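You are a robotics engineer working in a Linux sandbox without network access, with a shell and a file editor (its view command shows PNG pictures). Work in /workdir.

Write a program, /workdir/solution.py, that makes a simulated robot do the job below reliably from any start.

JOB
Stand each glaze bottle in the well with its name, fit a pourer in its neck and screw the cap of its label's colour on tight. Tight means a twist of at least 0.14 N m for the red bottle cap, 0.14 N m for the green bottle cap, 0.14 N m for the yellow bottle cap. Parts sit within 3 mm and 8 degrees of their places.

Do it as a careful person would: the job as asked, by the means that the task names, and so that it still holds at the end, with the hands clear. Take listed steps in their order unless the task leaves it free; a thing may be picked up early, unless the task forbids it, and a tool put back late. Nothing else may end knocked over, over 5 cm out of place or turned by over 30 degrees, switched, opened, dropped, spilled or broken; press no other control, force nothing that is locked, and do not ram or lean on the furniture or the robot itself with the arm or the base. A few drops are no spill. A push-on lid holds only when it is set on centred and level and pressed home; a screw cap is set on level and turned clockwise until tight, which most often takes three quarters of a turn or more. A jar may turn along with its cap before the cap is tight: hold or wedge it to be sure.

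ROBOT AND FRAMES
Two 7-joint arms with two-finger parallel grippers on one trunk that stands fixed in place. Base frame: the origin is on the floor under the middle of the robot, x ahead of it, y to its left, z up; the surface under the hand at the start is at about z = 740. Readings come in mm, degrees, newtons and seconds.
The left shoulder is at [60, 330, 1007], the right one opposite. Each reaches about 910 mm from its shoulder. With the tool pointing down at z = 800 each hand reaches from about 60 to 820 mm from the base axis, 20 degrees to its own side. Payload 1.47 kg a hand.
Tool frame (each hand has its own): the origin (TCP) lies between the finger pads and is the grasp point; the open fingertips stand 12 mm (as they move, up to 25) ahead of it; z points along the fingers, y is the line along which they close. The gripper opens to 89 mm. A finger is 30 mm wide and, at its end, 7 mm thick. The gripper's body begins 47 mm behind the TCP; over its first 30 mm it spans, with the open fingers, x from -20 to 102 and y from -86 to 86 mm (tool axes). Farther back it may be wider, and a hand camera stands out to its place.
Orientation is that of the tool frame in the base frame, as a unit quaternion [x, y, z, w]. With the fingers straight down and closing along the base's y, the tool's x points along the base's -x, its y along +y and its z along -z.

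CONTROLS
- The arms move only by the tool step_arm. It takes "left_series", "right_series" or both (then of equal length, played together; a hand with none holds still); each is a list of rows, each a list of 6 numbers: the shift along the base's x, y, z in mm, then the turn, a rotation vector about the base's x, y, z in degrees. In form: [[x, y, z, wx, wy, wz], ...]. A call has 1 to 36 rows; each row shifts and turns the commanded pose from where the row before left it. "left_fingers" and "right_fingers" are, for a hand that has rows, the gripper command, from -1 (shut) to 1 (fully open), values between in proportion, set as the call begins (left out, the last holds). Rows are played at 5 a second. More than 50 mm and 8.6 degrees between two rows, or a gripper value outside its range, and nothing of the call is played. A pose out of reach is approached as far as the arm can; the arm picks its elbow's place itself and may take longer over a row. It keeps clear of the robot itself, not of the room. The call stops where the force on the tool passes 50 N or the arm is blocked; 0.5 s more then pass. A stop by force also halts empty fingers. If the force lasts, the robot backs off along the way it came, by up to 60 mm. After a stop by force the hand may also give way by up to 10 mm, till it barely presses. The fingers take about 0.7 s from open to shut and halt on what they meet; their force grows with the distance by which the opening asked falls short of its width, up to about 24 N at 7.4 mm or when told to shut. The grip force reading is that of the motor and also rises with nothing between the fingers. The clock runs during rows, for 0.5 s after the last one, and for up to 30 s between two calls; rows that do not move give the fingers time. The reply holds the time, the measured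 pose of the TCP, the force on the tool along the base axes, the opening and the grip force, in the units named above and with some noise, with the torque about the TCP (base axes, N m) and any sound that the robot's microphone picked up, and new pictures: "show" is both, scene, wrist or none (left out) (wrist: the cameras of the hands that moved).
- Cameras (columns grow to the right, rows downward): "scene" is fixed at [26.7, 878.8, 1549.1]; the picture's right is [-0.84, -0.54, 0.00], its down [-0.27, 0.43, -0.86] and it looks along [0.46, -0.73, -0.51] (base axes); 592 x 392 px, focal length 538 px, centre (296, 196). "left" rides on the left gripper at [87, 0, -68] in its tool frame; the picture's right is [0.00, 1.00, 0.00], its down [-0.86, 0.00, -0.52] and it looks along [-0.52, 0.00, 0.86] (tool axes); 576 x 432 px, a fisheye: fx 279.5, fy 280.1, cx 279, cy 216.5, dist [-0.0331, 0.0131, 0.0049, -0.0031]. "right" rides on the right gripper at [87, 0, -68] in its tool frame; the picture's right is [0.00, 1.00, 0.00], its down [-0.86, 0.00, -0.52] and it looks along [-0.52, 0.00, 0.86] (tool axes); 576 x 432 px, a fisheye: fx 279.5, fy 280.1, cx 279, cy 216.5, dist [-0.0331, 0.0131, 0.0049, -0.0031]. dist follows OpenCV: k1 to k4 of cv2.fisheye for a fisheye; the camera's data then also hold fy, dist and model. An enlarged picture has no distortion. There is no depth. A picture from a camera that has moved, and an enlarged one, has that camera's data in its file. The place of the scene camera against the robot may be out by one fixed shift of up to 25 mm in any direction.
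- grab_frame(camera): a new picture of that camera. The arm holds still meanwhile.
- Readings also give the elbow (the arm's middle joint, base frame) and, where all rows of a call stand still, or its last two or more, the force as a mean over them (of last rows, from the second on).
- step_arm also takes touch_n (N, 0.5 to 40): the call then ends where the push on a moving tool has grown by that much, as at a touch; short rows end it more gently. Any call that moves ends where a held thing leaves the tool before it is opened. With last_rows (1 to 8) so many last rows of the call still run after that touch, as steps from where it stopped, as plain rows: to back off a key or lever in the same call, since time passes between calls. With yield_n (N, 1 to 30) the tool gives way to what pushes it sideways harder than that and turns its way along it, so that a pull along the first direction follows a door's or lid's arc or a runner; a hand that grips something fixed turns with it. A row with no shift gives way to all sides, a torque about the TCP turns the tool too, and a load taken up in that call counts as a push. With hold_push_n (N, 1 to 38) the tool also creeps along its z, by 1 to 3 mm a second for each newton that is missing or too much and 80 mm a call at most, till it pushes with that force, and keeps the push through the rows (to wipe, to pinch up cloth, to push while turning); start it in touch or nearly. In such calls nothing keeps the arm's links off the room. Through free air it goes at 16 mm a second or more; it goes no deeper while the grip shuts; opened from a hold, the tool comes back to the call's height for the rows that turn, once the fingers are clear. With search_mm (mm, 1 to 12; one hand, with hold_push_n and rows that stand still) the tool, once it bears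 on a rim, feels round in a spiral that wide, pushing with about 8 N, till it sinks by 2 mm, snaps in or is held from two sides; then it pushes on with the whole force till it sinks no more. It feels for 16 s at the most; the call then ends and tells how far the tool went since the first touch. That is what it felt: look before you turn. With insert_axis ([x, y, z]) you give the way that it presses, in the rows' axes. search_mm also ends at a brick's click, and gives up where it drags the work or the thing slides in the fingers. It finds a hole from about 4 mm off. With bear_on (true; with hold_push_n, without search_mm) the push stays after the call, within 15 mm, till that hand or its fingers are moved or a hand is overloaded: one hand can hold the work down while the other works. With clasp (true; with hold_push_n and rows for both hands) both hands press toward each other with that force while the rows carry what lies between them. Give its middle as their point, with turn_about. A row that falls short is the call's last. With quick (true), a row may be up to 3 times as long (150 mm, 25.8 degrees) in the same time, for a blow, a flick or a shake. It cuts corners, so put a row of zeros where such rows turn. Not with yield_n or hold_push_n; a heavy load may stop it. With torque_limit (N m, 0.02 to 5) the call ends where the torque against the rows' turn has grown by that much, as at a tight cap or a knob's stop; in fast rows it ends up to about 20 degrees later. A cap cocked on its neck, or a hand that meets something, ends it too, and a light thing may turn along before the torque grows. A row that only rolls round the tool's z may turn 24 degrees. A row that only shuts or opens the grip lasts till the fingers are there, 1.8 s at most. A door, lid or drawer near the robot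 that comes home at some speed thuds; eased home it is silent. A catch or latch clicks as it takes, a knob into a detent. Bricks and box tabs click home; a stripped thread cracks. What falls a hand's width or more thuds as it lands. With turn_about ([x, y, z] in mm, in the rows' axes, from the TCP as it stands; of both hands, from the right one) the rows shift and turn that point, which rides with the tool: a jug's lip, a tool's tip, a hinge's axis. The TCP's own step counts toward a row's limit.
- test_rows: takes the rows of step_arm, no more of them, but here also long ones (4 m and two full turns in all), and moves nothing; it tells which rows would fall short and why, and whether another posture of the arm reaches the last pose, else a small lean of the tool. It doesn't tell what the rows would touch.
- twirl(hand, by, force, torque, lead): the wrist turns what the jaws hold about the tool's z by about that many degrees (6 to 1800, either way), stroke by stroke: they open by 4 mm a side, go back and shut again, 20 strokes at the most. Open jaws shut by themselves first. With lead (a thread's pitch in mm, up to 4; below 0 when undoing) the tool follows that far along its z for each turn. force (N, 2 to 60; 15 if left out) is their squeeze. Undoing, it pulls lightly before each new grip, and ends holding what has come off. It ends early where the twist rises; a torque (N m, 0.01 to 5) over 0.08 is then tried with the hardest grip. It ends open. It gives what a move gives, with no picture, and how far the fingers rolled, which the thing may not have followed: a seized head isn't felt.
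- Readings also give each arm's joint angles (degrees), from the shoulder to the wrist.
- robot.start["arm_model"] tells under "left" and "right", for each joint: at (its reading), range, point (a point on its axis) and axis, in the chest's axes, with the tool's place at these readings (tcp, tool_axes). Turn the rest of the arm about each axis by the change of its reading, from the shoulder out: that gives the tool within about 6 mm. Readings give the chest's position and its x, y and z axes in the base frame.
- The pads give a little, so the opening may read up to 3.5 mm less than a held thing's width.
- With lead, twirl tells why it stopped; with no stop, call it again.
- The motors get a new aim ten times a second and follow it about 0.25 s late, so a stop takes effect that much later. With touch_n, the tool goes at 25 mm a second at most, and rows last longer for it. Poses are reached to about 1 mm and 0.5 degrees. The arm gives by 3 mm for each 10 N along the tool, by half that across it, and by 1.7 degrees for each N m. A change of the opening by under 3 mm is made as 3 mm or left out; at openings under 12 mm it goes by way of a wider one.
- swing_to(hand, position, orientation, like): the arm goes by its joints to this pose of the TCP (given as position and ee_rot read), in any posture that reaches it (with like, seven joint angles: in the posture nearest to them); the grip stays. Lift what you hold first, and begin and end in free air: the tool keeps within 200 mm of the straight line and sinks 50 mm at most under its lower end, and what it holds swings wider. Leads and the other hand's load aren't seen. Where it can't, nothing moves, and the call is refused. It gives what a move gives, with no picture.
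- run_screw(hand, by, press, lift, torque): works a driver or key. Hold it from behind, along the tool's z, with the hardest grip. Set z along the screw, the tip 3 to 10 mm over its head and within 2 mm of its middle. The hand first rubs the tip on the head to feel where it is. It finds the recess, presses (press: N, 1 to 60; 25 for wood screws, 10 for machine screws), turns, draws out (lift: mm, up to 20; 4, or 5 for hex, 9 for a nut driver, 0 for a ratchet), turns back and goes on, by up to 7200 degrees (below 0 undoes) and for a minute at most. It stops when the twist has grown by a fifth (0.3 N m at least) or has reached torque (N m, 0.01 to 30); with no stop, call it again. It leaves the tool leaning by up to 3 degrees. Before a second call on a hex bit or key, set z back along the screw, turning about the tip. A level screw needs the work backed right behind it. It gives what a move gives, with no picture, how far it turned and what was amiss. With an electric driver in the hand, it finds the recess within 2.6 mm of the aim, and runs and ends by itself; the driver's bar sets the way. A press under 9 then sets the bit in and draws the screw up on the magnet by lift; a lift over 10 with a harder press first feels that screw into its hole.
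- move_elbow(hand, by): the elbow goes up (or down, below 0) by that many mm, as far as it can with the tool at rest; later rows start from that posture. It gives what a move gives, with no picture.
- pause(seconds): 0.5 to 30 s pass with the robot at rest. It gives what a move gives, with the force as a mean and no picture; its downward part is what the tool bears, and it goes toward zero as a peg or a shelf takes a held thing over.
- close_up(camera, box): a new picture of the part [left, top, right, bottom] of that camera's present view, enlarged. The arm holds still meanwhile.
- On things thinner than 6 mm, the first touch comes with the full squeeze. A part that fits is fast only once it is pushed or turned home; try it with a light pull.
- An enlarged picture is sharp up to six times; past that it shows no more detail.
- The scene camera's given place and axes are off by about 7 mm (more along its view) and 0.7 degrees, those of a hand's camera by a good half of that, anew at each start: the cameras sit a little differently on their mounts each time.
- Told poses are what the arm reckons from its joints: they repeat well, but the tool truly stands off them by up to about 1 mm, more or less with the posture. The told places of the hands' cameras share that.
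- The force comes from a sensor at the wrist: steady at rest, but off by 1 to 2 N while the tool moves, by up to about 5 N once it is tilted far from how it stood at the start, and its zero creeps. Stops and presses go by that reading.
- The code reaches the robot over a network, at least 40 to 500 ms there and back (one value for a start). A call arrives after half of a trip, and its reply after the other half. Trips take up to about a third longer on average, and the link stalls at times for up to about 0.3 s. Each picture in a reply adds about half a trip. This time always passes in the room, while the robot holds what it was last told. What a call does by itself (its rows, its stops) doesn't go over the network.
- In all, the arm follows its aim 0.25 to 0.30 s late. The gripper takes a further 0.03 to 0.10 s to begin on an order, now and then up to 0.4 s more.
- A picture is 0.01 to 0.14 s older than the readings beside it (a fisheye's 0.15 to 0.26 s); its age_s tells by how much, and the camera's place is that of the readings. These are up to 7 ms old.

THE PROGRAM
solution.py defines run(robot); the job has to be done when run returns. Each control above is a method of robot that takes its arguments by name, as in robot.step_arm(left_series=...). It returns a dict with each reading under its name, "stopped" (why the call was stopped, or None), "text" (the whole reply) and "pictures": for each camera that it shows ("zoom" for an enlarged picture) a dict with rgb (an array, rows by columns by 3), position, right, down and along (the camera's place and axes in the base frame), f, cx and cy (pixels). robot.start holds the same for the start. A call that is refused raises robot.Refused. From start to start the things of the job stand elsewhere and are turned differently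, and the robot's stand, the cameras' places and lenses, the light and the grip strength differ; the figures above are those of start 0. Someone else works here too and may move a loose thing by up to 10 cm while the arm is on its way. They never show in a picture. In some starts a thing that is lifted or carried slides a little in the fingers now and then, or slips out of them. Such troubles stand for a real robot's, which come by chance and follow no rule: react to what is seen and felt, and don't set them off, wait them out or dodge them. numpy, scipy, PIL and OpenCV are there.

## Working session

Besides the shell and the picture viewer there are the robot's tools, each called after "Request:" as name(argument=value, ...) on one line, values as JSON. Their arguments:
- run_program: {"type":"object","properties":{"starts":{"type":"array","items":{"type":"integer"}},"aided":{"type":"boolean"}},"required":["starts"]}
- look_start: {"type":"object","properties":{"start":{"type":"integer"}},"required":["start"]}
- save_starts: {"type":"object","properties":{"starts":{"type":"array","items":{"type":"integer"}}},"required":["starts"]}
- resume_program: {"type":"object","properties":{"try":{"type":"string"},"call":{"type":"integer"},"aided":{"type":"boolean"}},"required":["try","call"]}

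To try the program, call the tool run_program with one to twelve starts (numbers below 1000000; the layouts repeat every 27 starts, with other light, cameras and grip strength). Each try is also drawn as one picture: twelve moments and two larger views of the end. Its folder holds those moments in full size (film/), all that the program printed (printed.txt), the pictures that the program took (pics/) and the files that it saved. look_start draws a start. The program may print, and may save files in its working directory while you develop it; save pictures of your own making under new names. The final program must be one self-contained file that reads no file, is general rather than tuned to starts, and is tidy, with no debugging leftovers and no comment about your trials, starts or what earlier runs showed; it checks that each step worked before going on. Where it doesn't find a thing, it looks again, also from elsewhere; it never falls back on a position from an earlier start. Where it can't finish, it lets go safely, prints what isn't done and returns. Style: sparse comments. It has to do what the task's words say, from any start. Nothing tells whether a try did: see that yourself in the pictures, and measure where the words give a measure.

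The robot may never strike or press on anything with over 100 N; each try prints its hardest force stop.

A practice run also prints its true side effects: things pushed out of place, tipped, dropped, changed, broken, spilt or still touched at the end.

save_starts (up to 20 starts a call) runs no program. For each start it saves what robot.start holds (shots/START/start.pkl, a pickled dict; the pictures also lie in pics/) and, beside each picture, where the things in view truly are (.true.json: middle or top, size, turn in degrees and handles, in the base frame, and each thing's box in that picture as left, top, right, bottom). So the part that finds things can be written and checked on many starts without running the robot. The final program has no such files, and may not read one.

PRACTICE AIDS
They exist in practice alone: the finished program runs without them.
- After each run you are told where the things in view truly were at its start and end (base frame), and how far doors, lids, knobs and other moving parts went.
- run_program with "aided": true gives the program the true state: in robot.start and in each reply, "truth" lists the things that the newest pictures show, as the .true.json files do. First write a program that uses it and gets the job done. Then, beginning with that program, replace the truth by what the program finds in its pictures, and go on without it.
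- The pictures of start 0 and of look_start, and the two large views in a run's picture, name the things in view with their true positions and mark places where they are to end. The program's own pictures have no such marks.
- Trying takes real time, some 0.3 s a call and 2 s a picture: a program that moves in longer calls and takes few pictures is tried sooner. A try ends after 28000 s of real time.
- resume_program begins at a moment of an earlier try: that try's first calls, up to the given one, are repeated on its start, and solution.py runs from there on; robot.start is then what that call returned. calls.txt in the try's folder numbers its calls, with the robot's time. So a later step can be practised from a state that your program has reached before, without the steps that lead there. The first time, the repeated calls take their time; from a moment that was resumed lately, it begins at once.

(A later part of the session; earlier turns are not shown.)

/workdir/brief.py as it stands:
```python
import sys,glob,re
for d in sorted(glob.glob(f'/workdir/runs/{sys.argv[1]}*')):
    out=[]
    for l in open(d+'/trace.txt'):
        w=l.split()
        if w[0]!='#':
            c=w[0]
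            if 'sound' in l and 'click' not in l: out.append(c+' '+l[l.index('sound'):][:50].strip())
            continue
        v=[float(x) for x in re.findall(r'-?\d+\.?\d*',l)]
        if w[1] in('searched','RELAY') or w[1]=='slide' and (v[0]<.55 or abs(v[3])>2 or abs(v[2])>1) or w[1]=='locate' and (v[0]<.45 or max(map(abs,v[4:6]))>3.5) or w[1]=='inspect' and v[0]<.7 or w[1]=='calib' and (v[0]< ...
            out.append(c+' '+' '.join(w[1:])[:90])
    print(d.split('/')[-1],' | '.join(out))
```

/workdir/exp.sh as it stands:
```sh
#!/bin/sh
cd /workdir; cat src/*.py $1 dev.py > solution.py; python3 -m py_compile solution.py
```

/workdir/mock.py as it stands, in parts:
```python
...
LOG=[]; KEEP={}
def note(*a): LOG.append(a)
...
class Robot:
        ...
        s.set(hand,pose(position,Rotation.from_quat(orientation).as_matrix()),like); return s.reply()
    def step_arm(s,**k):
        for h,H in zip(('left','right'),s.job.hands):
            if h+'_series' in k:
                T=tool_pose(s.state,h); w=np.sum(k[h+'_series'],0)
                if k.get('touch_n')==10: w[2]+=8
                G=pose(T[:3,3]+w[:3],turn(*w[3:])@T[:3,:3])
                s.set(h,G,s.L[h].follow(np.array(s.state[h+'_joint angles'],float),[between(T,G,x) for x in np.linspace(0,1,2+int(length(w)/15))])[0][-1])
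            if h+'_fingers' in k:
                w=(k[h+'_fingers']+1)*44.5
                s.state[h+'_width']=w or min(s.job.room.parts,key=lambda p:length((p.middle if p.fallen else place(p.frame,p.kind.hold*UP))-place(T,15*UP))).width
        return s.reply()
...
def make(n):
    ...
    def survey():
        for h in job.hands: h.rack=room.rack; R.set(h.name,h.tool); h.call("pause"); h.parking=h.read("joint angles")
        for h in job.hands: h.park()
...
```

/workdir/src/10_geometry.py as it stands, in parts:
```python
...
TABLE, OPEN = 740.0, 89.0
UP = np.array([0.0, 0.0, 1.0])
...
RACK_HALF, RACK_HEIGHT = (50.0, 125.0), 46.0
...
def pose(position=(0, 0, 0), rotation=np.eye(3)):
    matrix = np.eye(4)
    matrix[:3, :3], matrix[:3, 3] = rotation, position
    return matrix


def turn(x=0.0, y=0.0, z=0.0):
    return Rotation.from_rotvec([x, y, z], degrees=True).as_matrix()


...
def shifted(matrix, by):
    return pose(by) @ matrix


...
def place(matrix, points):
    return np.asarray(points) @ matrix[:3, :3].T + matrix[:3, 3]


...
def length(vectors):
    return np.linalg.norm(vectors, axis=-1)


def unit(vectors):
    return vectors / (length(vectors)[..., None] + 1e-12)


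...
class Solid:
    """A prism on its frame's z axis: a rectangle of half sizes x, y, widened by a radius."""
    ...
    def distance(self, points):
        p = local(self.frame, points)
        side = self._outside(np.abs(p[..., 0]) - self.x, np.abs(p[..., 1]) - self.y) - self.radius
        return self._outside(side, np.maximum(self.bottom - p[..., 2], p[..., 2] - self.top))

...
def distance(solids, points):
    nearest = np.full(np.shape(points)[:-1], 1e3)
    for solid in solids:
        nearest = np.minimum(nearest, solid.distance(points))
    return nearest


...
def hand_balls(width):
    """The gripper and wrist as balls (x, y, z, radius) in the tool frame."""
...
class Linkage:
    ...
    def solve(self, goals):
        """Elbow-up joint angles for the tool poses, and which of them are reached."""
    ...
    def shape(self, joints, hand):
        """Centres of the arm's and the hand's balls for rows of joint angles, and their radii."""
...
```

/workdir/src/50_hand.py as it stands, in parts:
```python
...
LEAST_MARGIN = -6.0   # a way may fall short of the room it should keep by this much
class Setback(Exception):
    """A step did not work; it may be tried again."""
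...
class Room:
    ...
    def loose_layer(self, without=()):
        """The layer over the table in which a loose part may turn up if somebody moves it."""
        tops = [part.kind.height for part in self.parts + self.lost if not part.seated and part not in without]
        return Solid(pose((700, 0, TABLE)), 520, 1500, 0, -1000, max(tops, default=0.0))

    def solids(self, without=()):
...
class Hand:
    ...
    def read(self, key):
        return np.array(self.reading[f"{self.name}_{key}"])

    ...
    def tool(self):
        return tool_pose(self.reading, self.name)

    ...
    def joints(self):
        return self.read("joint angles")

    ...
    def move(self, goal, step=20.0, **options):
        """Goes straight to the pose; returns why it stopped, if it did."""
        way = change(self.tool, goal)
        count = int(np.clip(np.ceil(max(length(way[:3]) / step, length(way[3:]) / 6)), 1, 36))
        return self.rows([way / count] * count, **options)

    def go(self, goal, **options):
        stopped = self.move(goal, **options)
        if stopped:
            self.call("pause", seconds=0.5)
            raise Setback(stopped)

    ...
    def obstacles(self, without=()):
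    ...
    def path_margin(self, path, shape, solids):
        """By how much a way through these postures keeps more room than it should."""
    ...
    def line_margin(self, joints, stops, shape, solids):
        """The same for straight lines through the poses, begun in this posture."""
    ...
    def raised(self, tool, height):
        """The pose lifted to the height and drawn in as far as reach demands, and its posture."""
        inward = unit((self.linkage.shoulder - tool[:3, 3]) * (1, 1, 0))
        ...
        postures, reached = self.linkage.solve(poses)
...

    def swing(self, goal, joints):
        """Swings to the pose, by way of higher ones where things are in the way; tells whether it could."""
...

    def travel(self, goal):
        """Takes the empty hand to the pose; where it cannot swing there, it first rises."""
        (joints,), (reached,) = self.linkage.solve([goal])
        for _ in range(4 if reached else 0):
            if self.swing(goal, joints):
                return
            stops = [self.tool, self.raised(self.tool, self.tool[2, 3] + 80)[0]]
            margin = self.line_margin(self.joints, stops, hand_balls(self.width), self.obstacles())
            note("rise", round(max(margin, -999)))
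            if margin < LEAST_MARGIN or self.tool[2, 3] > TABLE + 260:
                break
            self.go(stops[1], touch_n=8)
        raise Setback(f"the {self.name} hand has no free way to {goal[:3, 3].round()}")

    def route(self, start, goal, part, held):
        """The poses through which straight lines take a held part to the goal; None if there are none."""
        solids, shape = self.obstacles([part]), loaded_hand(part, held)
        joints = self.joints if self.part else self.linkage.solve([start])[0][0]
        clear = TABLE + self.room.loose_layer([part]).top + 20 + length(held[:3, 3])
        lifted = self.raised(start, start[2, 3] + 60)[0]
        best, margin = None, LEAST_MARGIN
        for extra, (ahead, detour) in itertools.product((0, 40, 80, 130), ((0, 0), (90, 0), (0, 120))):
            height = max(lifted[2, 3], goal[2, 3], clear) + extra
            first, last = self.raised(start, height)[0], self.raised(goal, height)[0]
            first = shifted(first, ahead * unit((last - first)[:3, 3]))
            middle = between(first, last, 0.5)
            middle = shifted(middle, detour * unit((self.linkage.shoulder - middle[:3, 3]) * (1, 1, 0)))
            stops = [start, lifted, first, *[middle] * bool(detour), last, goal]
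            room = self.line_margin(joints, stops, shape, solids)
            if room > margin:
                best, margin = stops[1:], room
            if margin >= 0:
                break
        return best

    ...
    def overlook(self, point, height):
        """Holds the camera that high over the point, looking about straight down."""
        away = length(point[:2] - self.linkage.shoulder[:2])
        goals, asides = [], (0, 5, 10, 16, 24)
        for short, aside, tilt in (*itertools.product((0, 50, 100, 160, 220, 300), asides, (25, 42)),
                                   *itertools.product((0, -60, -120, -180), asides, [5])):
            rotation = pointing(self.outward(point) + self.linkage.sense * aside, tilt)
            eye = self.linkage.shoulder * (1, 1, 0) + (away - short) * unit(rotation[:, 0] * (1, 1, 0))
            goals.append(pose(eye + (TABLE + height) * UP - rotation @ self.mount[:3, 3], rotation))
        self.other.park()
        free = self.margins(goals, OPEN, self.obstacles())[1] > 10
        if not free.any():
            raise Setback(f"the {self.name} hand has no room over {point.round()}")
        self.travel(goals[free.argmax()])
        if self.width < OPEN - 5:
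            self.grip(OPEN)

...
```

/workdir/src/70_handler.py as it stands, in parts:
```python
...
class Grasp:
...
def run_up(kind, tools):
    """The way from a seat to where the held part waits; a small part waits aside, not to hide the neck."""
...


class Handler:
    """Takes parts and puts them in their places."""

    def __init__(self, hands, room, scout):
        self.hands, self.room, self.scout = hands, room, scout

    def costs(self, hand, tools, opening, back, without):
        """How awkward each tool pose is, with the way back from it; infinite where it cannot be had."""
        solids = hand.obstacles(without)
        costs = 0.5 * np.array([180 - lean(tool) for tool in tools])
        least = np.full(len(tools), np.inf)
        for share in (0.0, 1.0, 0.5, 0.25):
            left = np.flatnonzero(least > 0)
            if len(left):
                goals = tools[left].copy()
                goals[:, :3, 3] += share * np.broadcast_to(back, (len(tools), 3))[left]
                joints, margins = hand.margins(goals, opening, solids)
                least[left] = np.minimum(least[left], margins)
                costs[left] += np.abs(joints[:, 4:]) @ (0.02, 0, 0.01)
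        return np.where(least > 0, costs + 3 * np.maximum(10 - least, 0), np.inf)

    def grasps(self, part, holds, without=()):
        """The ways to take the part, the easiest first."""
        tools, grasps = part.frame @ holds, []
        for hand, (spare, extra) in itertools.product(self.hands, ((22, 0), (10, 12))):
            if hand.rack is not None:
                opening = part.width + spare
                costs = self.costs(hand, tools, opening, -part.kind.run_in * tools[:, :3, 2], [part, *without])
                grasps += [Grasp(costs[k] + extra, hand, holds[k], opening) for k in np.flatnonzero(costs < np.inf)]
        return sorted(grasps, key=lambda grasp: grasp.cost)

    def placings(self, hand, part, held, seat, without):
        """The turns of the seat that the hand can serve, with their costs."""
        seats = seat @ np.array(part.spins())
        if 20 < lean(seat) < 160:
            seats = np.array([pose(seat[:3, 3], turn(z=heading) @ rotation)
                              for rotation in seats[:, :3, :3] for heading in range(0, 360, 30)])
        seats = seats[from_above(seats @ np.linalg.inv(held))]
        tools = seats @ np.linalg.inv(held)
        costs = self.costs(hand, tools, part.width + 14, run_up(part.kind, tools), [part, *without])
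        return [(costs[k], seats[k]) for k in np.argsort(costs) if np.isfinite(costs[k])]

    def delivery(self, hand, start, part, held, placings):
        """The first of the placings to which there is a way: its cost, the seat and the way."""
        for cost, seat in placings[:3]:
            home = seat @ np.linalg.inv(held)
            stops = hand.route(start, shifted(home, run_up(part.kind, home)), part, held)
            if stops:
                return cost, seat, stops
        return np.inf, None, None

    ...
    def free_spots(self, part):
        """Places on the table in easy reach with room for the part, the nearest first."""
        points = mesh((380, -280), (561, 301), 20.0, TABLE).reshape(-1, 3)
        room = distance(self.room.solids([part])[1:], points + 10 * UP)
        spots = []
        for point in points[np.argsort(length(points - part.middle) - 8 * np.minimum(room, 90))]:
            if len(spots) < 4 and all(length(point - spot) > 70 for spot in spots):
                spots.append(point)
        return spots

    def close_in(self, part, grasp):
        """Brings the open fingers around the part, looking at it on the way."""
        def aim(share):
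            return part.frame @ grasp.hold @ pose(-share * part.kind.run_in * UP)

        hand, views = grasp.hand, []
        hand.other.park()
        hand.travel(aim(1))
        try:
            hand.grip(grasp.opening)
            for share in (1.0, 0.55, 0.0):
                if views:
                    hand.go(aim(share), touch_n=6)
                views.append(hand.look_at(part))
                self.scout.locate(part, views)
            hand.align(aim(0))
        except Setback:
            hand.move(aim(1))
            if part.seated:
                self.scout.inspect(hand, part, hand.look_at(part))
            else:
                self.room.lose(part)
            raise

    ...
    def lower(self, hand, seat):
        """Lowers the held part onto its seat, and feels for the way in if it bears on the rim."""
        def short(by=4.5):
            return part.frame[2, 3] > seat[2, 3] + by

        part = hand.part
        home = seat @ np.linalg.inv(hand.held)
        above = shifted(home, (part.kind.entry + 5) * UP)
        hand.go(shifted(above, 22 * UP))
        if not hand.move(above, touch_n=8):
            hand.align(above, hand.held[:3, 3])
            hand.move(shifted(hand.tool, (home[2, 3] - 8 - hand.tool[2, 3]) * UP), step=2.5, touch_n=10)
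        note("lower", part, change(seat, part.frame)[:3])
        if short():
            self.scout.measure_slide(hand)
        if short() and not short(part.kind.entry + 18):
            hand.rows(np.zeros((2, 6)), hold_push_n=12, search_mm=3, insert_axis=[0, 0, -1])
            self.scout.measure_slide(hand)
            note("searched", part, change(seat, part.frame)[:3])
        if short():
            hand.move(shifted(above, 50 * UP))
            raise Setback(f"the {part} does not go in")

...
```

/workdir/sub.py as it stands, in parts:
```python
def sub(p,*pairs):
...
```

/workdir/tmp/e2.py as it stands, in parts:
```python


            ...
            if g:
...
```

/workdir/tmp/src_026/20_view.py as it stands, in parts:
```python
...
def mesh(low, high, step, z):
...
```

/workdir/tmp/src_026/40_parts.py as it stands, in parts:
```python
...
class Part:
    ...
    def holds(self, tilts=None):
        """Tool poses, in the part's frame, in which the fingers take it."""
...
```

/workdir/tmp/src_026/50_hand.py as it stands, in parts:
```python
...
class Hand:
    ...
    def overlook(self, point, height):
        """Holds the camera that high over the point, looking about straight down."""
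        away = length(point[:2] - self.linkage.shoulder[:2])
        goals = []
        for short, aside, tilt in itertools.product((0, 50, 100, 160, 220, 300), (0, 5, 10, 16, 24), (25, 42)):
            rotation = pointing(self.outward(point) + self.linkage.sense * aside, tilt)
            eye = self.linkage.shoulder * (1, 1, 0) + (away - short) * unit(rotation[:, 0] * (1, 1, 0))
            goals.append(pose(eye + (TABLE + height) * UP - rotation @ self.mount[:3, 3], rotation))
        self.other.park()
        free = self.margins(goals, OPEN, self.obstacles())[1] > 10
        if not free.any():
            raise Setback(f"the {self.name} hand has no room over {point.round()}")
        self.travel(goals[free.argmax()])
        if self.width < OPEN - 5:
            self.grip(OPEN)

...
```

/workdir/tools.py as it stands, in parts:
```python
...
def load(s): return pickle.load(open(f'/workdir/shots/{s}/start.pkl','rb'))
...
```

```bash
cd /workdir && cat > tmp/p.py <<'EOF'
from sub import sub
sub('50_hand.py','''    def route(self, start, goal, part, held):
        """The poses through which straight lines take a held part to the goal; None if there are none."""
''','''    def route(self, start, goal, onward, part, held):
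        """The poses through which straight lines take a held part to the goal, so that it can go onward."""
''','''            room = self.line_margin(joints, stops, shape, solids)
''','''            room = self.line_margin(joints, [*stops, onward], shape, solids)
''')
sub('70_handler.py','''            stops = hand.route(start, shifted(home, run_up(part.kind, home)), part, held)
''','''            stops = hand.route(start, shifted(home, run_up(part.kind, home)), hover(part.kind, home), part, held)
''','''class Handler:
''','''def hover(kind, home, gap=27.0):
    return shifted(home, (kind.entry + gap) * UP)


class Handler:
''','''        above = shifted(home, (part.kind.entry + 5) * UP)
        hand.go(shifted(above, 22 * UP))
''','''        above = hover(part.kind, home, 5)
        hand.go(hover(part.kind, home))
''','''            hand.move(shifted(above, 50 * UP))
''','''            hand.move(hover(part.kind, home, 55))
''','''                costs[left] += np.abs(joints[:, 4:]) @ (0.02, 0, 0.01)
''','''                straight_wrist = np.maximum(35 - joints[:, 5], 0)   # it makes the elbow swing out
                costs[left] += np.abs(joints[:, 4:]) @ (0.02, 0, 0.01) + 0.15 * straight_wrist
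''')
EOF
PYTHONPATH=. python3 tmp/p.py; cat > t30.py <<'EOF'
from mock import *
import mock,cProfile,pstats
n,seed=map(int,sys.argv[1:3])
pr=cProfile.Profile(); r=pr.runcall(one,(n,seed)); print(r)
for l in LOG:
    if l[0] in('grasp','RELAY','SETBACK','rise'): print(*l)
if len(sys.argv)>3: pstats.Stats(pr).sort_stats('cumtime').print_stats(22)
EOF
python3 t30.py 10 -1 & python3 t30.py 24 -1 p | cut -c1-150 > tmp/o.txt; wait; cat tmp/o.txt
```

```text
(10, -1, 'white pourer lean 180 head -45 [ 682. -240.] rel [ 107. -175.]', 60, 8, 119, ['cherry: the right hand has no free way to [ 628. -272.  785.]'], True)
grasp yellow bottle [718.  41.] left 6 8 tilt 10 open 68
grasp green bottle [478. 166.] left 0 2 tilt 0 open 68
grasp red bottle [582. 192.] left 2 2 tilt 0 open 68
grasp yellow pourer [ 473. -125.] right 2 0 tilt 0 open 34
grasp green pourer [673. -20.] left 0 0 tilt 0 open 34
grasp white pourer [ 682. -240.] right 80 39 tilt 110 open 46
RELAY [ 490. -280.] 180 67
rise 9
SETBACK the right hand has no free way to [ 628. -272.  785.]
grasp white pourer [ 682. -240.] right 80 39 tilt 110 open 46
RELAY [ 490. -280.] 180 67
rise 9
SETBACK the right hand has no free way to [ 628. -272.  785.]
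grasp white pourer [ 682. -240.] right 80 39 tilt 110 open 46
RELAY [ 490. -280.] 180 67
rise 9
SETBACK the right hand has no free way to [ 628. -272.  785.]
grasp white pourer [ 682. -240.] right 80 39 tilt 110 open 46
RELAY [ 490. -280.] 180 67
rise 9
SETBACK the right hand has no free way to [ 628. -272.  785.]
grasp white pourer [ 682. -240.] right 80 39 tilt 110 open 46
RELAY [ 490. -280.] 180 67
rise 9
SETBACK the right hand has no free way to [ 628. -272.  785.]
grasp white pourer [ 682. -240.] right 80 39 tilt 110 open 46
RELAY [ 490. -280.] 180 67
rise 9
SETBACK the right hand has no free way to [ 628. -272.  785.]
grasp white pourer [ 682. -240.] right 80 39 tilt 110 open 46
RELAY [ 490. -280.] 180 67
rise 9
SETBACK the right hand has no free way to [ 628. -272.  785.]
grasp white pourer [ 682. -240.] right 80 39 tilt 110 open 46
RELAY [ 490. -280.] 180 67
rise 9
SETBACK the right hand has no free way to [ 628. -272.  785.]
grasp yellow cap [ 810. -391.] right 18 11 tilt 20 open 55.5
grasp green cap [ 743. -427.] right 26 27 tilt 40 open 55.5
(24, -1, 'green cap lean 180 head -22 [ 582. -300.] rel [   8. -235.]', 22, 3, 70, [], False)
grasp yellow bottle [682. 152.] left 10 8 tilt 10 open 68
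grasp green bottle [672. 218.] left 0 2 tilt 0 open 68
grasp red bottle [530. 155.] left 0 2 tilt 0 open 68
grasp yellow pourer [ 726. -170.] right 1 0 tilt 0 open 34
grasp green pourer [765.   2.] left 10 11 tilt 20 open 34
grasp red pourer [ 726. -304.] right 1 1 tilt 0 open 34
grasp yellow cap [691. -85.] right 1 0 tilt 0 open 55.5
grasp green cap [ 582. -300.] right 22 44 tilt 140 open 55.4
RELAY [ 522. -280.] 180 90
grasp green cap [ 522. -280.] right 3 1 tilt 90 open 55.4
RELAY [ 522. -280.] 90 90
grasp green cap [ 522. -280.] right 33 37 tilt 50 open 55.4
RELAY [ 540. -280.] 90 0
grasp green cap [ 540. -280.] right 1 1 tilt 0 open 55.5
grasp red cap [ 457. -229.] right 2 1 tilt 0 open 55.5
         14328570 function calls (14328387 primitive calls) in 22.421 seconds

   Ordered by: cumulative time
   List reduced from 386 to 22 due to restriction <22>

   ncalls  tottime  percall  cumtime  percall filename:lineno(function)
        1    0.000    0.000   22.426   22.426 /workdir/mock.py:74(one)
        1    0.000    0.000   22.415   22.415 /workdir/mock.py:66(play)
        1    0.000    0.000   22.293   22.293 <string>:1572(work)
        9    0.001    0.000   21.329    2.370 <string>:1472(bring)
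        3    0.000    0.000   13.399    4.466 <string>:1535(screw_cap)
      554    0.038    0.000   12.260    0.022 <string>:1262(costs)
      494    0.007    0.000   11.952    0.024 <string>:900(margins)
    24965    0.661    0.000   11.730    0.000 <string>:197(advance)
    25906    0.652    0.000   10.459    0.000 <string>:188(misses)
      707    0.064    0.000    9.001    0.013 <string>:206(solve)
  501/336    0.001    0.000    8.167    0.024 {built-in method builtins.any}
        3    0.000    0.000    8.166    2.722 <string>:1460(shift)
       15    0.005    0.000    8.098    0.540 <string>:1278(grasps)
       20    0.009    0.000    7.300    0.365 <string>:1308(choose_grasp)
       24    0.001    0.000    6.988    0.291 <string>:1299(delivery)
       24    0.003    0.000    6.985    0.291 <string>:975(route)
    27185    4.129    0.000    6.949    0.000 <string>:175(chain)
    35669    0.842    0.000    6.365    0.000 <string>:108(distance)
      562    0.009    0.000    5.459    0.010 <string>:895(clearance)
        3    0.000    0.000    5.182    1.727 <string>:1515(stand_bottle)
      567    0.089    0.000    5.177    0.009 <string>:118(distance)
       68    0.005    0.000    4.873    0.072 <string>:915(line_margin)
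```

```bash
cd /workdir && cat > tmp/p.py <<'EOF'
from sub import sub
s=open('src/50_hand.py').read()
a=s.index('    def travel(self, goal):'); b=s.index('    def route(self')
s=s[:a]+'''    def glide(self, goal):
        """Takes the empty hand straight to the pose; tells whether it could."""
        free = self.line_margin(self.joints, [self.tool, goal], hand_balls(self.width), self.obstacles()) > LEAST_MARGIN
        note("glide", free)
        if free:
            self.go(goal, touch_n=8)
        return free

    def travel(self, goal):
        """Takes the empty hand to the pose; where swings alone find no way, it rises and sinks in straight lines."""
        (joints,), (reached,) = self.linkage.solve([goal])
        if not reached:
            raise Setback(f"the {self.name} hand cannot reach {goal[:3, 3].round()}")
        if self.swing(goal, joints):
            return
        self.glide(self.raised(self.tool, max(self.tool[2, 3] + 60, TABLE + 220))[0])
        if not (self.swing(goal, joints) or self.swing(*self.raised(goal, TABLE + 220)) and self.glide(goal)):
            raise Setback(f"the {self.name} hand has no free way to {goal[:3, 3].round()}")

'''+s[b:]
open('src/50_hand.py','w').write(s)
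sub('70_handler.py','''        self.hands, self.room, self.scout = hands, room, scout
''','''        self.hands, self.room, self.scout = hands, room, scout
        self.tried = []
''','''        """The ways to take the part, the easiest first."""
        tools, grasps = part.frame @ holds, []
''','''        """The ways to take the part, the easiest first; what was tried before counts as harder."""
        tools, grasps = part.frame @ holds, []
        repeats = sum(np.linalg.norm((tools - tool) * (60, 60, 60, 1), axis=(1, 2)) < 40 for tool in self.tried)
''','''                grasps += [Grasp(costs[k] + extra, hand, holds[k], opening) for k in np.flatnonzero(costs < np.inf)]
''','''                costs += extra + 15 * repeats
                grasps += [Grasp(costs[k], hand, holds[k], opening) for k in np.flatnonzero(costs < np.inf)]
''','''        hand, views = grasp.hand, []
''','''        hand, views = grasp.hand, []
        self.tried.append(aim(0))
''','''8 * np.minimum(room, 90))]''','''8 * np.minimum(room, 150))]''','''length(point - spot) > 70''','''length(point - spot) > 120''')
EOF
PYTHONPATH=. python3 tmp/p.py; sed -i "s/'rise'/'glide'/" t30.py; python3 t30.py 10 -1 & python3 t30.py 24 -1 | cut -c1-150 > tmp/o.txt; wait; cat tmp/o.txt
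```

```text
(10, -1, 'white pourer lean 180 head -45 [ 682. -240.] rel [ 107. -175.]', 29, 3, 133, ['cherry: the right hand has no free way to [ 628. -272.  785.]'], False)
grasp yellow bottle [718.  41.] left 6 8 tilt 10 open 68
grasp green bottle [478. 166.] left 0 2 tilt 0 open 68
grasp red bottle [582. 192.] left 2 2 tilt 0 open 68
grasp yellow pourer [ 473. -125.] right 2 0 tilt 0 open 34
grasp green pourer [673. -20.] left 0 0 tilt 0 open 34
grasp red pourer [ 682. -240.] right 80 39 tilt 110 open 46
RELAY [ 390. -280.] 180 67
glide True
glide False
SETBACK the right hand has no free way to [ 628. -272.  785.]
grasp red pourer [ 682. -240.] right 60 73 tilt 140 open 46
RELAY [ 390. -280.] 180 67
grasp red pourer [ 390. -280.] right 27 56 tilt 70 open 46
RELAY [ 380. -280.] 67 0
grasp red pourer [ 380. -280.] right 4 1 tilt 0 open 34
grasp yellow cap [ 810. -391.] right 18 11 tilt 20 open 55.5
grasp green cap [ 743. -427.] right 26 27 tilt 40 open 55.5
grasp red cap [ 725. -297.] right 1 1 tilt 0 open 55.5
(24, -1, 'green cap lean 180 head -22 [ 582. -300.] rel [   8. -235.]', 47, 3, 57, [], False)
grasp yellow bottle [682. 152.] left 10 8 tilt 10 open 68
grasp green bottle [672. 218.] left 0 2 tilt 0 open 68
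grasp red bottle [530. 155.] left 0 2 tilt 0 open 68
grasp yellow pourer [ 726. -170.] right 1 0 tilt 0 open 34
grasp green pourer [765.   2.] left 10 11 tilt 20 open 34
grasp red pourer [ 726. -304.] right 1 1 tilt 0 open 34
grasp yellow cap [691. -85.] right 1 0 tilt 0 open 55.5
grasp green cap [ 582. -300.] right 16 37 tilt 150 open 55.4
RELAY [362. -80.] 180 90
glide True
grasp green cap [362. -80.] left 3 0 tilt 90 open 55.4
RELAY [362. -80.] 90 90
glide True
grasp green cap [362. -80.] right 36 21 tilt 40 open 55.4
RELAY [380. -80.] 90 0
glide True
grasp green cap [380. -80.] left 0 0 tilt 0 open 55.5
grasp red cap [ 457. -229.] right 2 1 tilt 0 open 55.5
```

```bash
cd /workdir && cat > tmp/p.py <<'EOF'
from sub import sub
sub('70_handler.py','''            seats = np.array([pose(seat[:3, 3], turn(z=heading) @ rotation)
                              for rotation in seats[:, :3, :3] for heading in range(0, 360, 30)])
''','''            pivot = place(seat, part.kind.height / 2 * UP)
            seats = np.concatenate([pose(pivot, turn(z=angle)) @ pose(-pivot) @ seats for angle in range(0, 360, 30)])
''','''        room = distance(self.room.solids([part])[1:], points + 10 * UP)
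''','''        cramped = [Solid(pose(hand.linkage.shoulder), 0, 0, 320, -400, 0) for hand in self.hands]
        room = distance(self.room.solids([part])[1:] + cramped, points + 10 * UP)
''')
EOF
PYTHONPATH=. python3 tmp/p.py; ./exp.sh tmp/e2.py; (python3 mock.py "[0,-1,-2]" > tmp/mock.txt 2>&1 &)
```

```text
(no output)
```

Request:
run_program(starts=[21,0,7,22], aided=true)

```text
start 21: the program ran to its end; ended at 1250 s after 738 calls; force stops 0; side effects: none; picture: runs/027_start21/film.png
truly, at the start (base frame, mm): cherry glaze bottle middle [785.0, 157.0, 804.0], turned 93.0 degrees; white pourer middle [525.0, -165.0, 752.0], turned -83.0 degrees; apple glaze bottle middle [563.0, 121.0, 804.0], turned 140.0 degrees; white pourer middle [780.0, -69.0, 752.0], turned -5.0 degrees; chilli glaze bottle middle [683.0, 40.0, 804.0], turned -60.0 degrees; white pourer middle [666.0, -331.0, 752.0], turned 86.0 degrees; red bottle cap middle [521.0, -368.0, 757.0], turned 124.0 degrees; green bottle cap middle [723.0, -97.0, 757.0], turned -61.0 degrees; yellow bottle cap middle [637.0, -435.0, 757.0], turned 15.0 degrees
truly, at the end (base frame, mm): cherry glaze bottle middle [625.0, -35.0, 816.0], turned 92.0 degrees; white pourer middle [625.0, -115.0, 883.0], turned -7.0 degrees; apple glaze bottle middle [625.0, -115.0, 816.0], turned -179.0 degrees; white pourer middle [625.0, -35.0, 883.0], turned -4.0 degrees; chilli glaze bottle middle [625.0, -195.0, 816.0], turned -88.0 degrees; white pourer middle [625.0, -195.0, 883.0], turned 102.0 degrees; red bottle cap middle [625.0, -35.0, 883.0], turned 114.0 degrees; green bottle cap middle [625.0, -115.0, 883.0], turned -179.0 degrees; yellow bottle cap middle [625.0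, -195.0, 883.0], turned 46.0 degrees; ripe cherry middle [633.0, 338.0, 754.0], turned -115.0 degrees; ripe cherry middle [633.0, 390.0, 754.0], turned 178.0 degrees; ripe cherry middle [634.0, 443.0, 754.0], turned 111.0 degrees
tip the white pourer left the fingers
tipped at 205
apple: the green bottle has turned in the fingers

start 0: the program ran to its end; ended at 1121 s after 661 calls; force stops 0; side effects: none; picture: runs/027_start0/film.png
truly, at the start (base frame, mm): cherry glaze bottle middle [606.0, 185.0, 804.0], turned -16.0 degrees; white pourer middle [699.0, -72.0, 752.0], turned -61.0 degrees; apple glaze bottle middle [419.0, -77.0, 804.0], turned 162.0 degrees; white pourer middle [712.0, -209.0, 752.0], turned -163.0 degrees; chilli glaze bottle middle [712.0, -137.0, 804.0], turned -55.0 degrees; white pourer middle [525.0, -323.0, 752.0], turned 59.0 degrees; red bottle cap middle [636.0, -312.0, 757.0], turned -153.0 degrees; green bottle cap middle [785.0, -327.0, 757.0], turned 59.0 degrees; yellow bottle cap middle [624.0, -162.0, 757.0], turned 22.0 degrees
truly, at the end (base frame, mm): cherry glaze bottle middle [525.0, 15.0, 816.0], turned 0.0 degrees; white pourer middle [526.0, 15.0, 883.0], turned -46.0 degrees; apple glaze bottle middle [525.0, -64.0, 816.0], turned 90.0 degrees; white pourer middle [526.0, -144.0, 883.0], turned -149.0 degrees; chilli glaze bottle middle [525.0, -144.0, 816.0], turned 0.0 degrees; white pourer middle [525.0, -64.0, 883.0], turned 45.0 degrees; red bottle cap middle [526.0, 15.0, 883.0], turned -178.0 degrees; green bottle cap middle [525.0, -64.0, 883.0], turned 119.0 degrees; yellow bottle cap middle [525.0, -144.0, 883.0], turned -51.0 degrees; ripe cherry middle [533.0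, 388.0, 754.0], turned -115.0 degrees; ripe cherry middle [533.0, 441.0, 754.0], turned 178.0 degrees; ripe cherry middle [587.0, 390.0, 754.0], turned 44.0 degrees; ripe cherry middle [534.0, 493.0, 754.0], turned 111.0 degrees; shallow cherry dish middle [560.0, 440.0, 746.0], turned -90.0 degrees; ripe cherry middle [587.0, 439.0, 754.0], turned -23.0 degrees; ripe cherry middle [585.0, 490.0, 754.0], turned -90.0 degrees
tip the right hand has no free way to [ 562. -314.  809.]
tip the right hand has no free way to [431. -37. 879.]
tipped at 164
chilli: the right hand has no free way to [ 710. -138.  918.]
apple: stopped in row 3 (right hand): the force on the tool changed by as much as was asked; the commanded pose now lies on the row's line, as far along as the tool got

start 7: the program ran to its end; ended at 1459 s after 840 calls; force stops 0; side effects: none; picture: runs/027_start7/film.png
truly, at the start (base frame, mm): cherry glaze bottle middle [575.0, 153.0, 804.0], turned 5.0 degrees; white pourer middle [719.0, -156.0, 752.0], turned 107.0 degrees; apple glaze bottle middle [690.0, 78.0, 804.0], turned 141.0 degrees; white pourer middle [455.0, -169.0, 752.0], turned -142.0 degrees; chilli glaze bottle middle [786.0, 31.0, 804.0], turned 164.0 degrees; white pourer middle [784.0, -247.0, 752.0], turned -152.0 degrees; red bottle cap middle [661.0, -277.0, 757.0], turned -179.0 degrees; green bottle cap middle [572.0, -342.0, 757.0], turned -108.0 degrees; yellow bottle cap middle [703.0, -82.0, 757.0], turned -40.0 degrees; ripe cherry middle [583.0, 388.0, 754.0], turned -115.0 degrees; ripe cherry middle [637.0, 390.0, 754.0], turned 44.0 degrees; ripe cherry middle [583.0, 441.0, 754.0], turned 178.0 degrees; shallow cherry dish middle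 [610.0, 440.0, 746.0], turned -90.0 degrees; ripe cherry middle [637.0, 439.0, 754.0], turned -23.0 degrees; brass thumb nut middle [723.0, 352.0, 759.0], turned -90.0 degrees
truly, at the end (base frame, mm): cherry glaze bottle middle [575.0, 15.0, 816.0], turned -88.0 degrees; white pourer middle [575.0, -144.0, 883.0], turned 107.0 degrees; apple glaze bottle middle [576.0, -65.0, 816.0], turned -90.0 degrees; white pourer middle [575.0, 15.0, 883.0], turned -134.0 degrees; chilli glaze bottle middle [575.0, -144.0, 816.0], turned -179.0 degrees; white pourer middle [576.0, -65.0, 883.0], turned -120.0 degrees; red bottle cap middle [575.0, 15.0, 883.0], turned 75.0 degrees; green bottle cap middle [576.0, -65.0, 883.0], turned -17.0 degrees; yellow bottle cap middle [575.0, -144.0, 883.0], turned -129.0 degrees; ripe cherry middle [583.0, 388.0, 754.0], turned -115.0 degrees; ripe cherry middle [583.0, 441.0, 754.0], turned 178.0 degrees; ripe cherry middle [637.0, 390.0, 754.0], turned 44.0 degrees; ripe cherry middle [584.0, 493.0, 754.0], turned 111.0 degrees; shallow cherry dish middle [610.0, 440.0, 746.0], turned -90.0 degrees; ripe cherry middle [637.0, 439.0, 754.0], turned -23.0 degrees
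tipped at 252

start 22: the program ran to its end; ended at 1059 s after 603 calls; force stops 0; side effects: none; picture: runs/027_start22/film.png
truly, at the start (base frame, mm): cherry glaze bottle middle [563.0, -74.0, 804.0], turned -71.0 degrees; white pourer middle [586.0, -277.0, 752.0], turned 1.0 degrees; apple glaze bottle middle [727.0, -354.0, 804.0], turned -179.0 degrees; white pourer middle [806.0, -155.0, 752.0], turned 62.0 degrees; chilli glaze bottle middle [720.0, 147.0, 804.0], turned -16.0 degrees; white pourer middle [769.0, -296.0, 752.0], turned 54.0 degrees; red bottle cap middle [570.0, -368.0, 757.0], turned -118.0 degrees; green bottle cap middle [850.0, -375.0, 757.0], turned -35.0 degrees; yellow bottle cap middle [639.0, -467.0, 757.0], turned -10.0 degrees
truly, at the end (base frame, mm): cherry glaze bottle middle [675.0, -85.0, 816.0], turned 1.0 degrees; white pourer middle [675.0, -164.0, 883.0], turned -32.0 degrees; apple glaze bottle middle [675.0, -164.0, 816.0], turned 90.0 degrees; white pourer middle [676.0, -85.0, 883.0], turned 83.0 degrees; chilli glaze bottle middle [675.0, -245.0, 816.0], turned 0.0 degrees; white pourer middle [675.0, -245.0, 883.0], turned 54.0 degrees; red bottle cap middle [675.0, -85.0, 883.0], turned 178.0 degrees; green bottle cap middle [675.0, -164.0, 883.0], turned -49.0 degrees; yellow bottle cap middle [675.0, -245.0, 883.0], turned 18.0 degrees
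cannot tip red cap 180
tip the white pourer is not where it was
tipped at 152
chilli: stopped in row 4 (right hand): the held thing left the tool; the commanded pose is now the measured one
```

```bash
cd /workdir && python3 brief.py 027 | cut -c1-1800; grep -v close_up runs/027_start0/trace.txt | grep -B8 -A4 -m3 "glide" | sed 's/ M \[[^]]*\]//; s/step_arm/st/; s/{} //; s/ F \[[^]]*\]//' | cut -c1-160; grep REFUSED runs/027*/trace.txt | cut -c1-500
```

```text
027_start0 124 grasp red cap [ 441.25 -264.57] right 37 64 tilt 110 open 55.4 | 165 RELAY [380. -60.] 0 0 | 346 RELAY [ 460. -280.] 0 0 | 415 RELAY [502.5 240. ] 180 90 | 434 slide red cap 0.8 [ 0.01 -1.27 0.2 ] | 470 RELAY [520. 240.] 88 0 | 489 slide red cap 0.71 [ 0. -1.2 -0.27]
027_start21 82 slide red cap 0.75 [0.01 1.38 0.07] | 105 grasp red cap [398.5 -21.69] left 31 33 tilt 130 open 55.4 | 109 locate red cap 0.68 [391.86 -22.93 761.92] [-6.64 -1.24 -0.44] | 123 slide red cap 0.48 [0. 0.11 0.39] | 128 slide red cap 0.48 [ 0.04 0.18 -0.53] | 171 locate green bottle 0.94 [558.78 115.69 740.64] [-2.03 -4.58 -0.08] | 236 RELAY [500. 160.] 89 0 | 257 slide green bottle 0.0 [0. 0. 0.] | 352 slide white pourer 0.82 [ 0.01 0.01 -2.07] | 396 RELAY [489.87 140. ] 118 67 | 430 RELAY [500. 140.] 66 0 | 540 RELAY [402.5 -20. ] 180 90 | 591 grasp red cap [430.82 -5.91] left 27 34 tilt 50 open 55.4 | 591 RELAY [420. -20.] 92 0
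027_start22 111 locate white pourer 0.04 [ 590.7 -277.04 739.32] [ 4.37 0.3 -0. ] | 121 locate green bottle 0.92 [ 727.23 -359.22 740.15] [ 0.35 -5.68 0.07] | 124 locate green bottle 0.97 [ 727.02 -354.37 740.12] [-0.22 4.85 0.16] | 182 RELAY [520. 140.] 89 0 | 287 grasp yellow bottle [721.51 154.69] right 42 29 tilt 40 open 68 | 310 slide yellow bottle 0.49 [-0.03 -0.26 -0.4 ] | 469 RELAY [400. 0.] 88 0
027_start7 218 locate green bottle 0.94 [692.79 82.74 739.87] [ 2.67 3.81 -0.21] | 224 locate green bottle 0.97 [689.31 78.51 740.25] [-3.06 -3.65 0.2 ] | 285 RELAY [520. 300.] 89 0 | 372 slide red bottle 0.54 [-0.04 0.41 -0.93] | 454 RELAY [529.87 240. ] 118 67 | 495 RELAY [540. 240.] 66 0 | 677 RELAY [362.5 0. ] 180 90 | 696 slide red cap 0.68 [0.01 1.1 0.01] | 753 RELAY [380. 0.] 88 0
39 pause r 52.4 [559.4, -126.3, 944.8] w 88.8 q [36, 11, -15, 109, 4, 56, -11] 
41 swing_to r 54.5 [489.9, -85.5, 945.5] w 88.8 q [35, -9, -10, 152, -20, -5, 16] 
42 pause r 55.5 [490.1, -85.6, 945.3] w 88.8 q [35, -9, -10, 152, -20, -5, 16] 
44 swing_to r 57.4 [490.1, -3.9, 945.1] w 88.8 q [52, 7, -15, 117, 0, 45, 8] 
45 pause r 58.4 [490.2, -4.4, 945.3] w 88.8 q [52, 7, -15, 117, 0, 45, 8] 
47 swing_to r 61.5 [524.9, -65.9, 945.1] w 88.8 q [44, 14, -16, 104, 4, 63, 122] 
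48 pause r 62.6 [524.8, -65.7, 945.2] w 88.8 q [44, 14, -16, 104, 4, 63, 122] 
   # calib right 5 0.95 [523.77 -65.6  785.84] [-0.06 -0.02  0.08]
   # glide True
50 st r {'touch_n': 8} 68.1 [524.6, -65.7, 1005.2] w 88.8 q [44, 12, -15, 97, 3, 72, 123] 
51 swing_to r 75.0 [655.7, -125.1, 1117.1] w 88.8 q [31, 11, -14, 88, 4, 56, -2] 
52 pause r 76.1 [655.7, -125.0, 1117.1] w 88.8 q [31, 11, -14, 88, 4, 56, -2] 
   # confirm yellow bottle [ 710.31 -138.2   803.77] 35 lean 0 0.87
--
65 swing_to r 82.5 [421.6, -346.2, 1116.9] w 88.8 q [16, -44, -13, 137, -13, 62, 11] 
66 pause r 83.6 [422.3, -346.5, 1117.0] w 88.8 q [16, -44, -13, 137, -13, 62, 11] 
68 swing_to r 85.1 [345.6, -355.2, 1047.0] w 88.8 q [11, -64, -11, 157, -15, 62, 13] 
69 pause r 86.2 [345.9, -355.3, 1047.0] w 88.8 q [11, -63, -11, 157, -15, 62, 12] 
71 swing_to r 88.1 [525.4, -342.6, 1047.5] w 88.8 q [14, -21, -14, 133, -8, 43, 6] 
72 pause r 89.2 [525.3, -342.7, 1047.4] w 88.8 q [14, -21, -14, 133, -8, 42, 6] 
74 swing_to r 91.8 [704.0, -328.6, 1047.7] w 88.8 q [14, 14, -16, 95, 6, 46, -4] 
75 pause r 92.9 [704.0, -328.7, 1047.7] w 88.8 q [14, 14, -16, 95, 6, 46, -4] 
   # glide True
77 st r {'touch_n': 8} 98.8 [704.9, -328.0, 1107.2] w 88.8 q [14, 14, -16, 85, 5, 56, -3] 
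78 swing_to r 104.0 [524.3, -211.1, 1047.2] w 88.8 q [31, -18, -15, 131, -7, 42, 5] 
79 pause r 105.1 [524.8, -211.4, 1047.5] w 88.8 q [31, -18, -15, 131, -7, 42, 5] 
81 swing_to r 107.7 [702.9, -208.1, 1047.5] w 88.8 q [22, 17, -14, 92, 6, 47, -4] 
--
110 st r {'touch_n': 5} 146.9 [478.1, -260.0, 769.1] w 33.5 q [13, 40, -7, 96, 8, 84, 2] stopped in row 13 (right hand): the force on the tool changed by as muc
111 st r {'right_fingers': 0.0674157303370786} 148.1 [478.1, -260.0, 769.1] w 47.5 q [13, 40, -7, 96, 8, 84, 2] 
112 pause r 149.2 [478.1, -260.0, 769.2] w 47.5 q [13, 40, -7, 96, 8, 84, 2] 
114 st r 150.4 [513.2, -259.8, 811.4] w 47.5 q [12, 42, -7, 84, 8, 94, 2] 
115 swing_to r 153.0 [409.3, -271.4, 1047.4] w 47.5 q [25, -46, -13, 149, -14, 52, 11] 
116 st r {'right_fingers': 1.0} 154.4 [409.2, -271.2, 1047.4] w 88.8 q [25, -46, -12, 149, -14, 52, 11] 
117 pause r 155.4 [409.2, -271.2, 1047.4] w 88.8 q [25, -46, -12, 149, -14, 52, 11] 
   # confirm red cap [ 459.23 -263.98  759.29] -180 lean 91 0.99
   # glide True
120 st r {'touch_n': 8} 161.2 [408.7, -271.1, 1107.6] w 88.8 q [26, -46, -11, 139, -12, 61, 10] 
121 swing_to r 166.0 [308.2, -357.8, 1047.0] w 88.8 q [12, -74, -11, 159, -16, 70, 15] 
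122 pause r 167.1 [308.4, -357.6, 1047.5] w 88.8 q [12, -73, -10, 159, -16, 70, 15] 
   # confirm red cap [ 458.75 -264.43  757.84] -180 lean 91 0.95
runs/027_start0/trace.txt:REFUSED swing_to {'hand': 'right', 'position': [132.0588484045441, -282.7868720140395, 1228.1], 'like': [-8.335418298437164, -75.73370593135544, -3.1668441150388884, 121.0312694874997, 15.81591524901727, 115.60356047023681, -35.44240256626308], 'orientation': [0.9307479998357917, 0.2947236914806785, 0.20634186382918693, -0.06533866935569085]} it found no way there; nothing moved
runs/027_start0/trace.txt:REFUSED swing_to {'hand': 'right', 'position': [132.0588484045441, -282.7868720140395, 1047.140086791914], 'like': [-13.413193063511509, -107.63206880330891, -5.124140314281122, 157.80456688330838, 14.401222425147424, 112.00876245332938, -40.17015606553108], 'orientation': [0.9307479998357917, 0.2947236914806785, 0.20634186382918693, -0.06533866935569085]} it found no way there; nothing moved
runs/027_start0/trace.txt:REFUSED swing_to {'hand': 'right', 'position': [132.0588484045441, -282.7868720140395, 1047.140086791914], 'like': [-13.413193063511509, -107.63206880330891, -5.124140314281122, 157.80456688330838, 14.401222425147424, 112.00876245332938, -40.17015606553108], 'orientation': [0.9307479998357917, 0.2947236914806785, 0.20634186382918693, -0.06533866935569085]} it found no way there; nothing moved
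runs/027_start21/trace.txt:REFUSED swing_to {'hand': 'right', 'position': [113.7733961396439, -291.16650556828745, 1038.4477622307936], 'like': [-112.04925673547525, -91.44967864089628, -5.841033427983698, 151.71369226374193, 10.310224193085448, 141.10416340272064, -142.950210168757], 'orientation': [0.9203388069757716, 0.32577657050920406, 0.2040342013296995, -0.07222292689601185]} it found no way there; nothing moved
runs/027_start21/trace.txt:REFUSED swing_to {'hand': 'right', 'position': [113.7733961396439, -291.16650556828745, 1038.4477622307936], 'like': [-112.04925673547525, -91.44967864089628, -5.841033427983698, 151.71369226374193, 10.310224193085448, 141.10416340272064, -142.950210168757], 'orientation': [0.9203388069757716, 0.32577657050920406, 0.2040342013296995, -0.07222292689601185]} it found no way there; nothing moved
runs/027_start21/trace.txt:REFUSED swing_to {'hand': 'right', 'position': [113.7733961396439, -291.16650556828745, 1038.4477622307936], 'like': [-112.04925673547525, -91.44967864089628, -5.841033427983698, 151.71369226374193, 10.310224193085448, 141.10416340272064, -142.950210168757], 'orientation': [0.9203388069757716, 0.32577657050920406, 0.2040342013296995, -0.07222292689601185]} it found no way there; nothing moved
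```

```bash
cd /workdir && cat > tmp/p.py <<'EOF'
from sub import sub
sub('50_hand.py','''        goals, asides = [], (0, 5, 10, 16, 24)
        for short, aside, tilt in (*itertools.product((0, 50, 100, 160, 220, 300), asides, (25, 42)),
                                   *itertools.product((0, -60, -120, -180), asides, [5])):
''','''        goals = []
        for short, aside, tilt in itertools.product((0, 50, 100, 160, 220, 300), (0, 5, 10, 16, 24), (25, 42)):
''','''+ (away - short) * unit(rotation''','''+ max(away - short, 370) * unit(rotation''')
sub('70_handler.py','''        """Places on the table in easy reach with room for the part, the nearest first."""
        points = mesh((380, -280), (561, 301), 20.0, TABLE).reshape(-1, 3)
''','''        """Places around the rack, in easy reach and with room for the part, the nearest first."""
        points = place(self.room.rack, mesh((-220, -260), (1, 241), 20.0, -RACK_HEIGHT).reshape(-1, 3))
''')
EOF
PYTHONPATH=. python3 tmp/p.py; cat > t31.py <<'EOF'
from mock import *
D=pickle.load(open('runs/027_start0/log.pkl','rb'))
job=make(0); room=job.room; room.rack,room.wells,room.wall,room.leaflet=D['keep']['room']; print(room.wall,room.leaflet[:3,3])
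job.survey(); s=job.hands[1]
solids=[*s.obstacles(),s.room.loose_layer()]
for a,b in (([44, 14, -16, 104, 4, 63, 122],[31, 11, -14, 88, 4, 56, -2]),([14, 14, -16, 95, 6, 46, -4],[31, -18, -15, 131, -7, 42, 5])):
    path=np.linspace(a,b,60)
    print([(k,round(s.path_margin(path,hand_balls(s.width),[x]))) for k,x in enumerate(solids) if s.path_margin(path,hand_balls(s.width),[x])<0])
    c,r=s.linkage.shape(path,hand_balls(s.width))
    print([(k,int((x.distance(c)-r).min(0).argmin()),round((x.distance(c)-r).min())) for k,x in enumerate(solids) if (x.distance(c)-r).min()<25])
EOF
python3 t31.py; grep -E "bench|calib" runs/027_start0/trace.txt; grep " l " runs/027_start0/trace.txt | head -30 | tail -6 | cut -c1-200; cat tmp/mock.txt
```

```text
422.0 [774. -52. 740.]
[]
[]
[]
[]
   # bench 0.98 [526.58 -65.   792.34] 422.0
   # calib left 5 0.96 [524.83 -65.46 786.06] [-0.03 -0.08 -0.  ]
   # calib right 5 0.95 [523.77 -65.6  785.84] [-0.06 -0.02  0.08]
189 pause l {} 337.9 [606.3, 184.0, 918.3] F [0.2, -0.2, 0.8] M [0.03, 0.03, 0.0] w 68.0 q [15, 21, 0, 98, 0, 61, -1] hardest press of base, trunk or arm so far: 40 N stops so far: 1
191 step_arm l {'touch_n': 6} 340.2 [606.1, 184.2, 880.5] F [0.2, -0.2, 0.7] M [0.01, 0.03, 0.01] w 68.0 q [15, 23, 0, 101, 0, 56, -1] hardest press of base, trunk or arm so far: 40 N stops so far: 1
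192 pause l {} 341.2 [606.0, 184.2, 880.7] F [0.2, -0.1, 0.8] M [0.0, 0.03, 0.01] w 68.0 q [15, 23, 0, 101, 0, 56, -1] hardest press of base, trunk or arm so far: 40 N stops so far: 1
194 step_arm l {'touch_n': 6} 344.8 [608.4, 185.2, 834.1] F [0.2, 0.1, 0.7] M [-0.02, 0.03, -0.01] w 68.0 q [15, 27, 0, 104, 0, 49, -1] hardest press of base, trunk or arm so far: 40 N stops so far: 1
195 pause l {} 345.8 [608.2, 185.2, 833.8] F [0.2, 0.0, 0.6] M [-0.01, 0.02, 0.0] w 68.0 q [15, 27, 0, 104, 0, 49, -1] hardest press of base, trunk or arm so far: 40 N stops so far: 1
197 step_arm l {'touch_n': 8} 346.9 [606.0, 184.3, 832.5] F [0.0, -0.1, 0.4] M [0.01, -0.01, 0.0] w 68.0 q [15, 27, 0, 104, 0, 49, -1] hardest press of base, trunk or arm so far: 40 N stops so far: 1
8 -1 red bottle lean 90 head -38 [666.  61.] rel [ 90. 227.] 12 2 59 [] False
10 -1 white pourer lean 180 head -45 [ 682. -240.] rel [ 107. -175.] 221 8 224 ['cherry: the right hand has no free way to [ 628. -272.  785.]'] True
26 -1 green bottle lean 90 head -169 [728.  36.] rel [153. 100.] 16 2 60 [] False
1 -2 green bottle lean 90 head -15 [585.   7.] rel [ 60. 173.] 135 1 82 ['cherry: the right hand has no free way to [400.  39. 918.]', 'cherry: the right hand has no free way to [429.  76. 906.]', 'chilli: the right hand has no free way to [ 469. -361.  829.]'] True
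3 -2 green bottle lean 90 head -50 [678.  78.] rel [153. 193.] 12 2 55 [] False
4 -2 red cap lean 180 head 74 [ 726. -180.] rel [ 151. -115.] 25 3 69 ['cherry: there is no free way for the red cap'] False
9 -2 red cap lean 90 head 40 [ 519. -305.] rel [ -57. -190.] 16 2 54 [] False
11 -2 white pourer lean 90 head -132 [ 608. -191.] rel [82. 24.] 15 2 44 [] False
13 -2 white pourer lean 117 head 31 [ 808. -556.] rel [ 283. -391.] 8 0 14 ['cherry: no hand can take the white pourer to its place'] True
14 -2 red bottle lean 90 head -62 [681. 108.] rel [156. 222.] 14 2 55 [] False
16 -2 yellow cap lean 180 head 167 [ 738. -237.] rel [ 162. -171.] 46 3 89 ['chilli: the left hand has no free way to [601. 263. 813.]'] False
21 -2 white pourer lean 90 head -44 [770. -89.] rel [145.  26.] 16 2 86 [] False
22 -2 white pourer lean 90 head 29 [ 849. -201.] rel [174. -36.] 14 2 54 [] False
81 runs, seconds [ 15. 221.]
```

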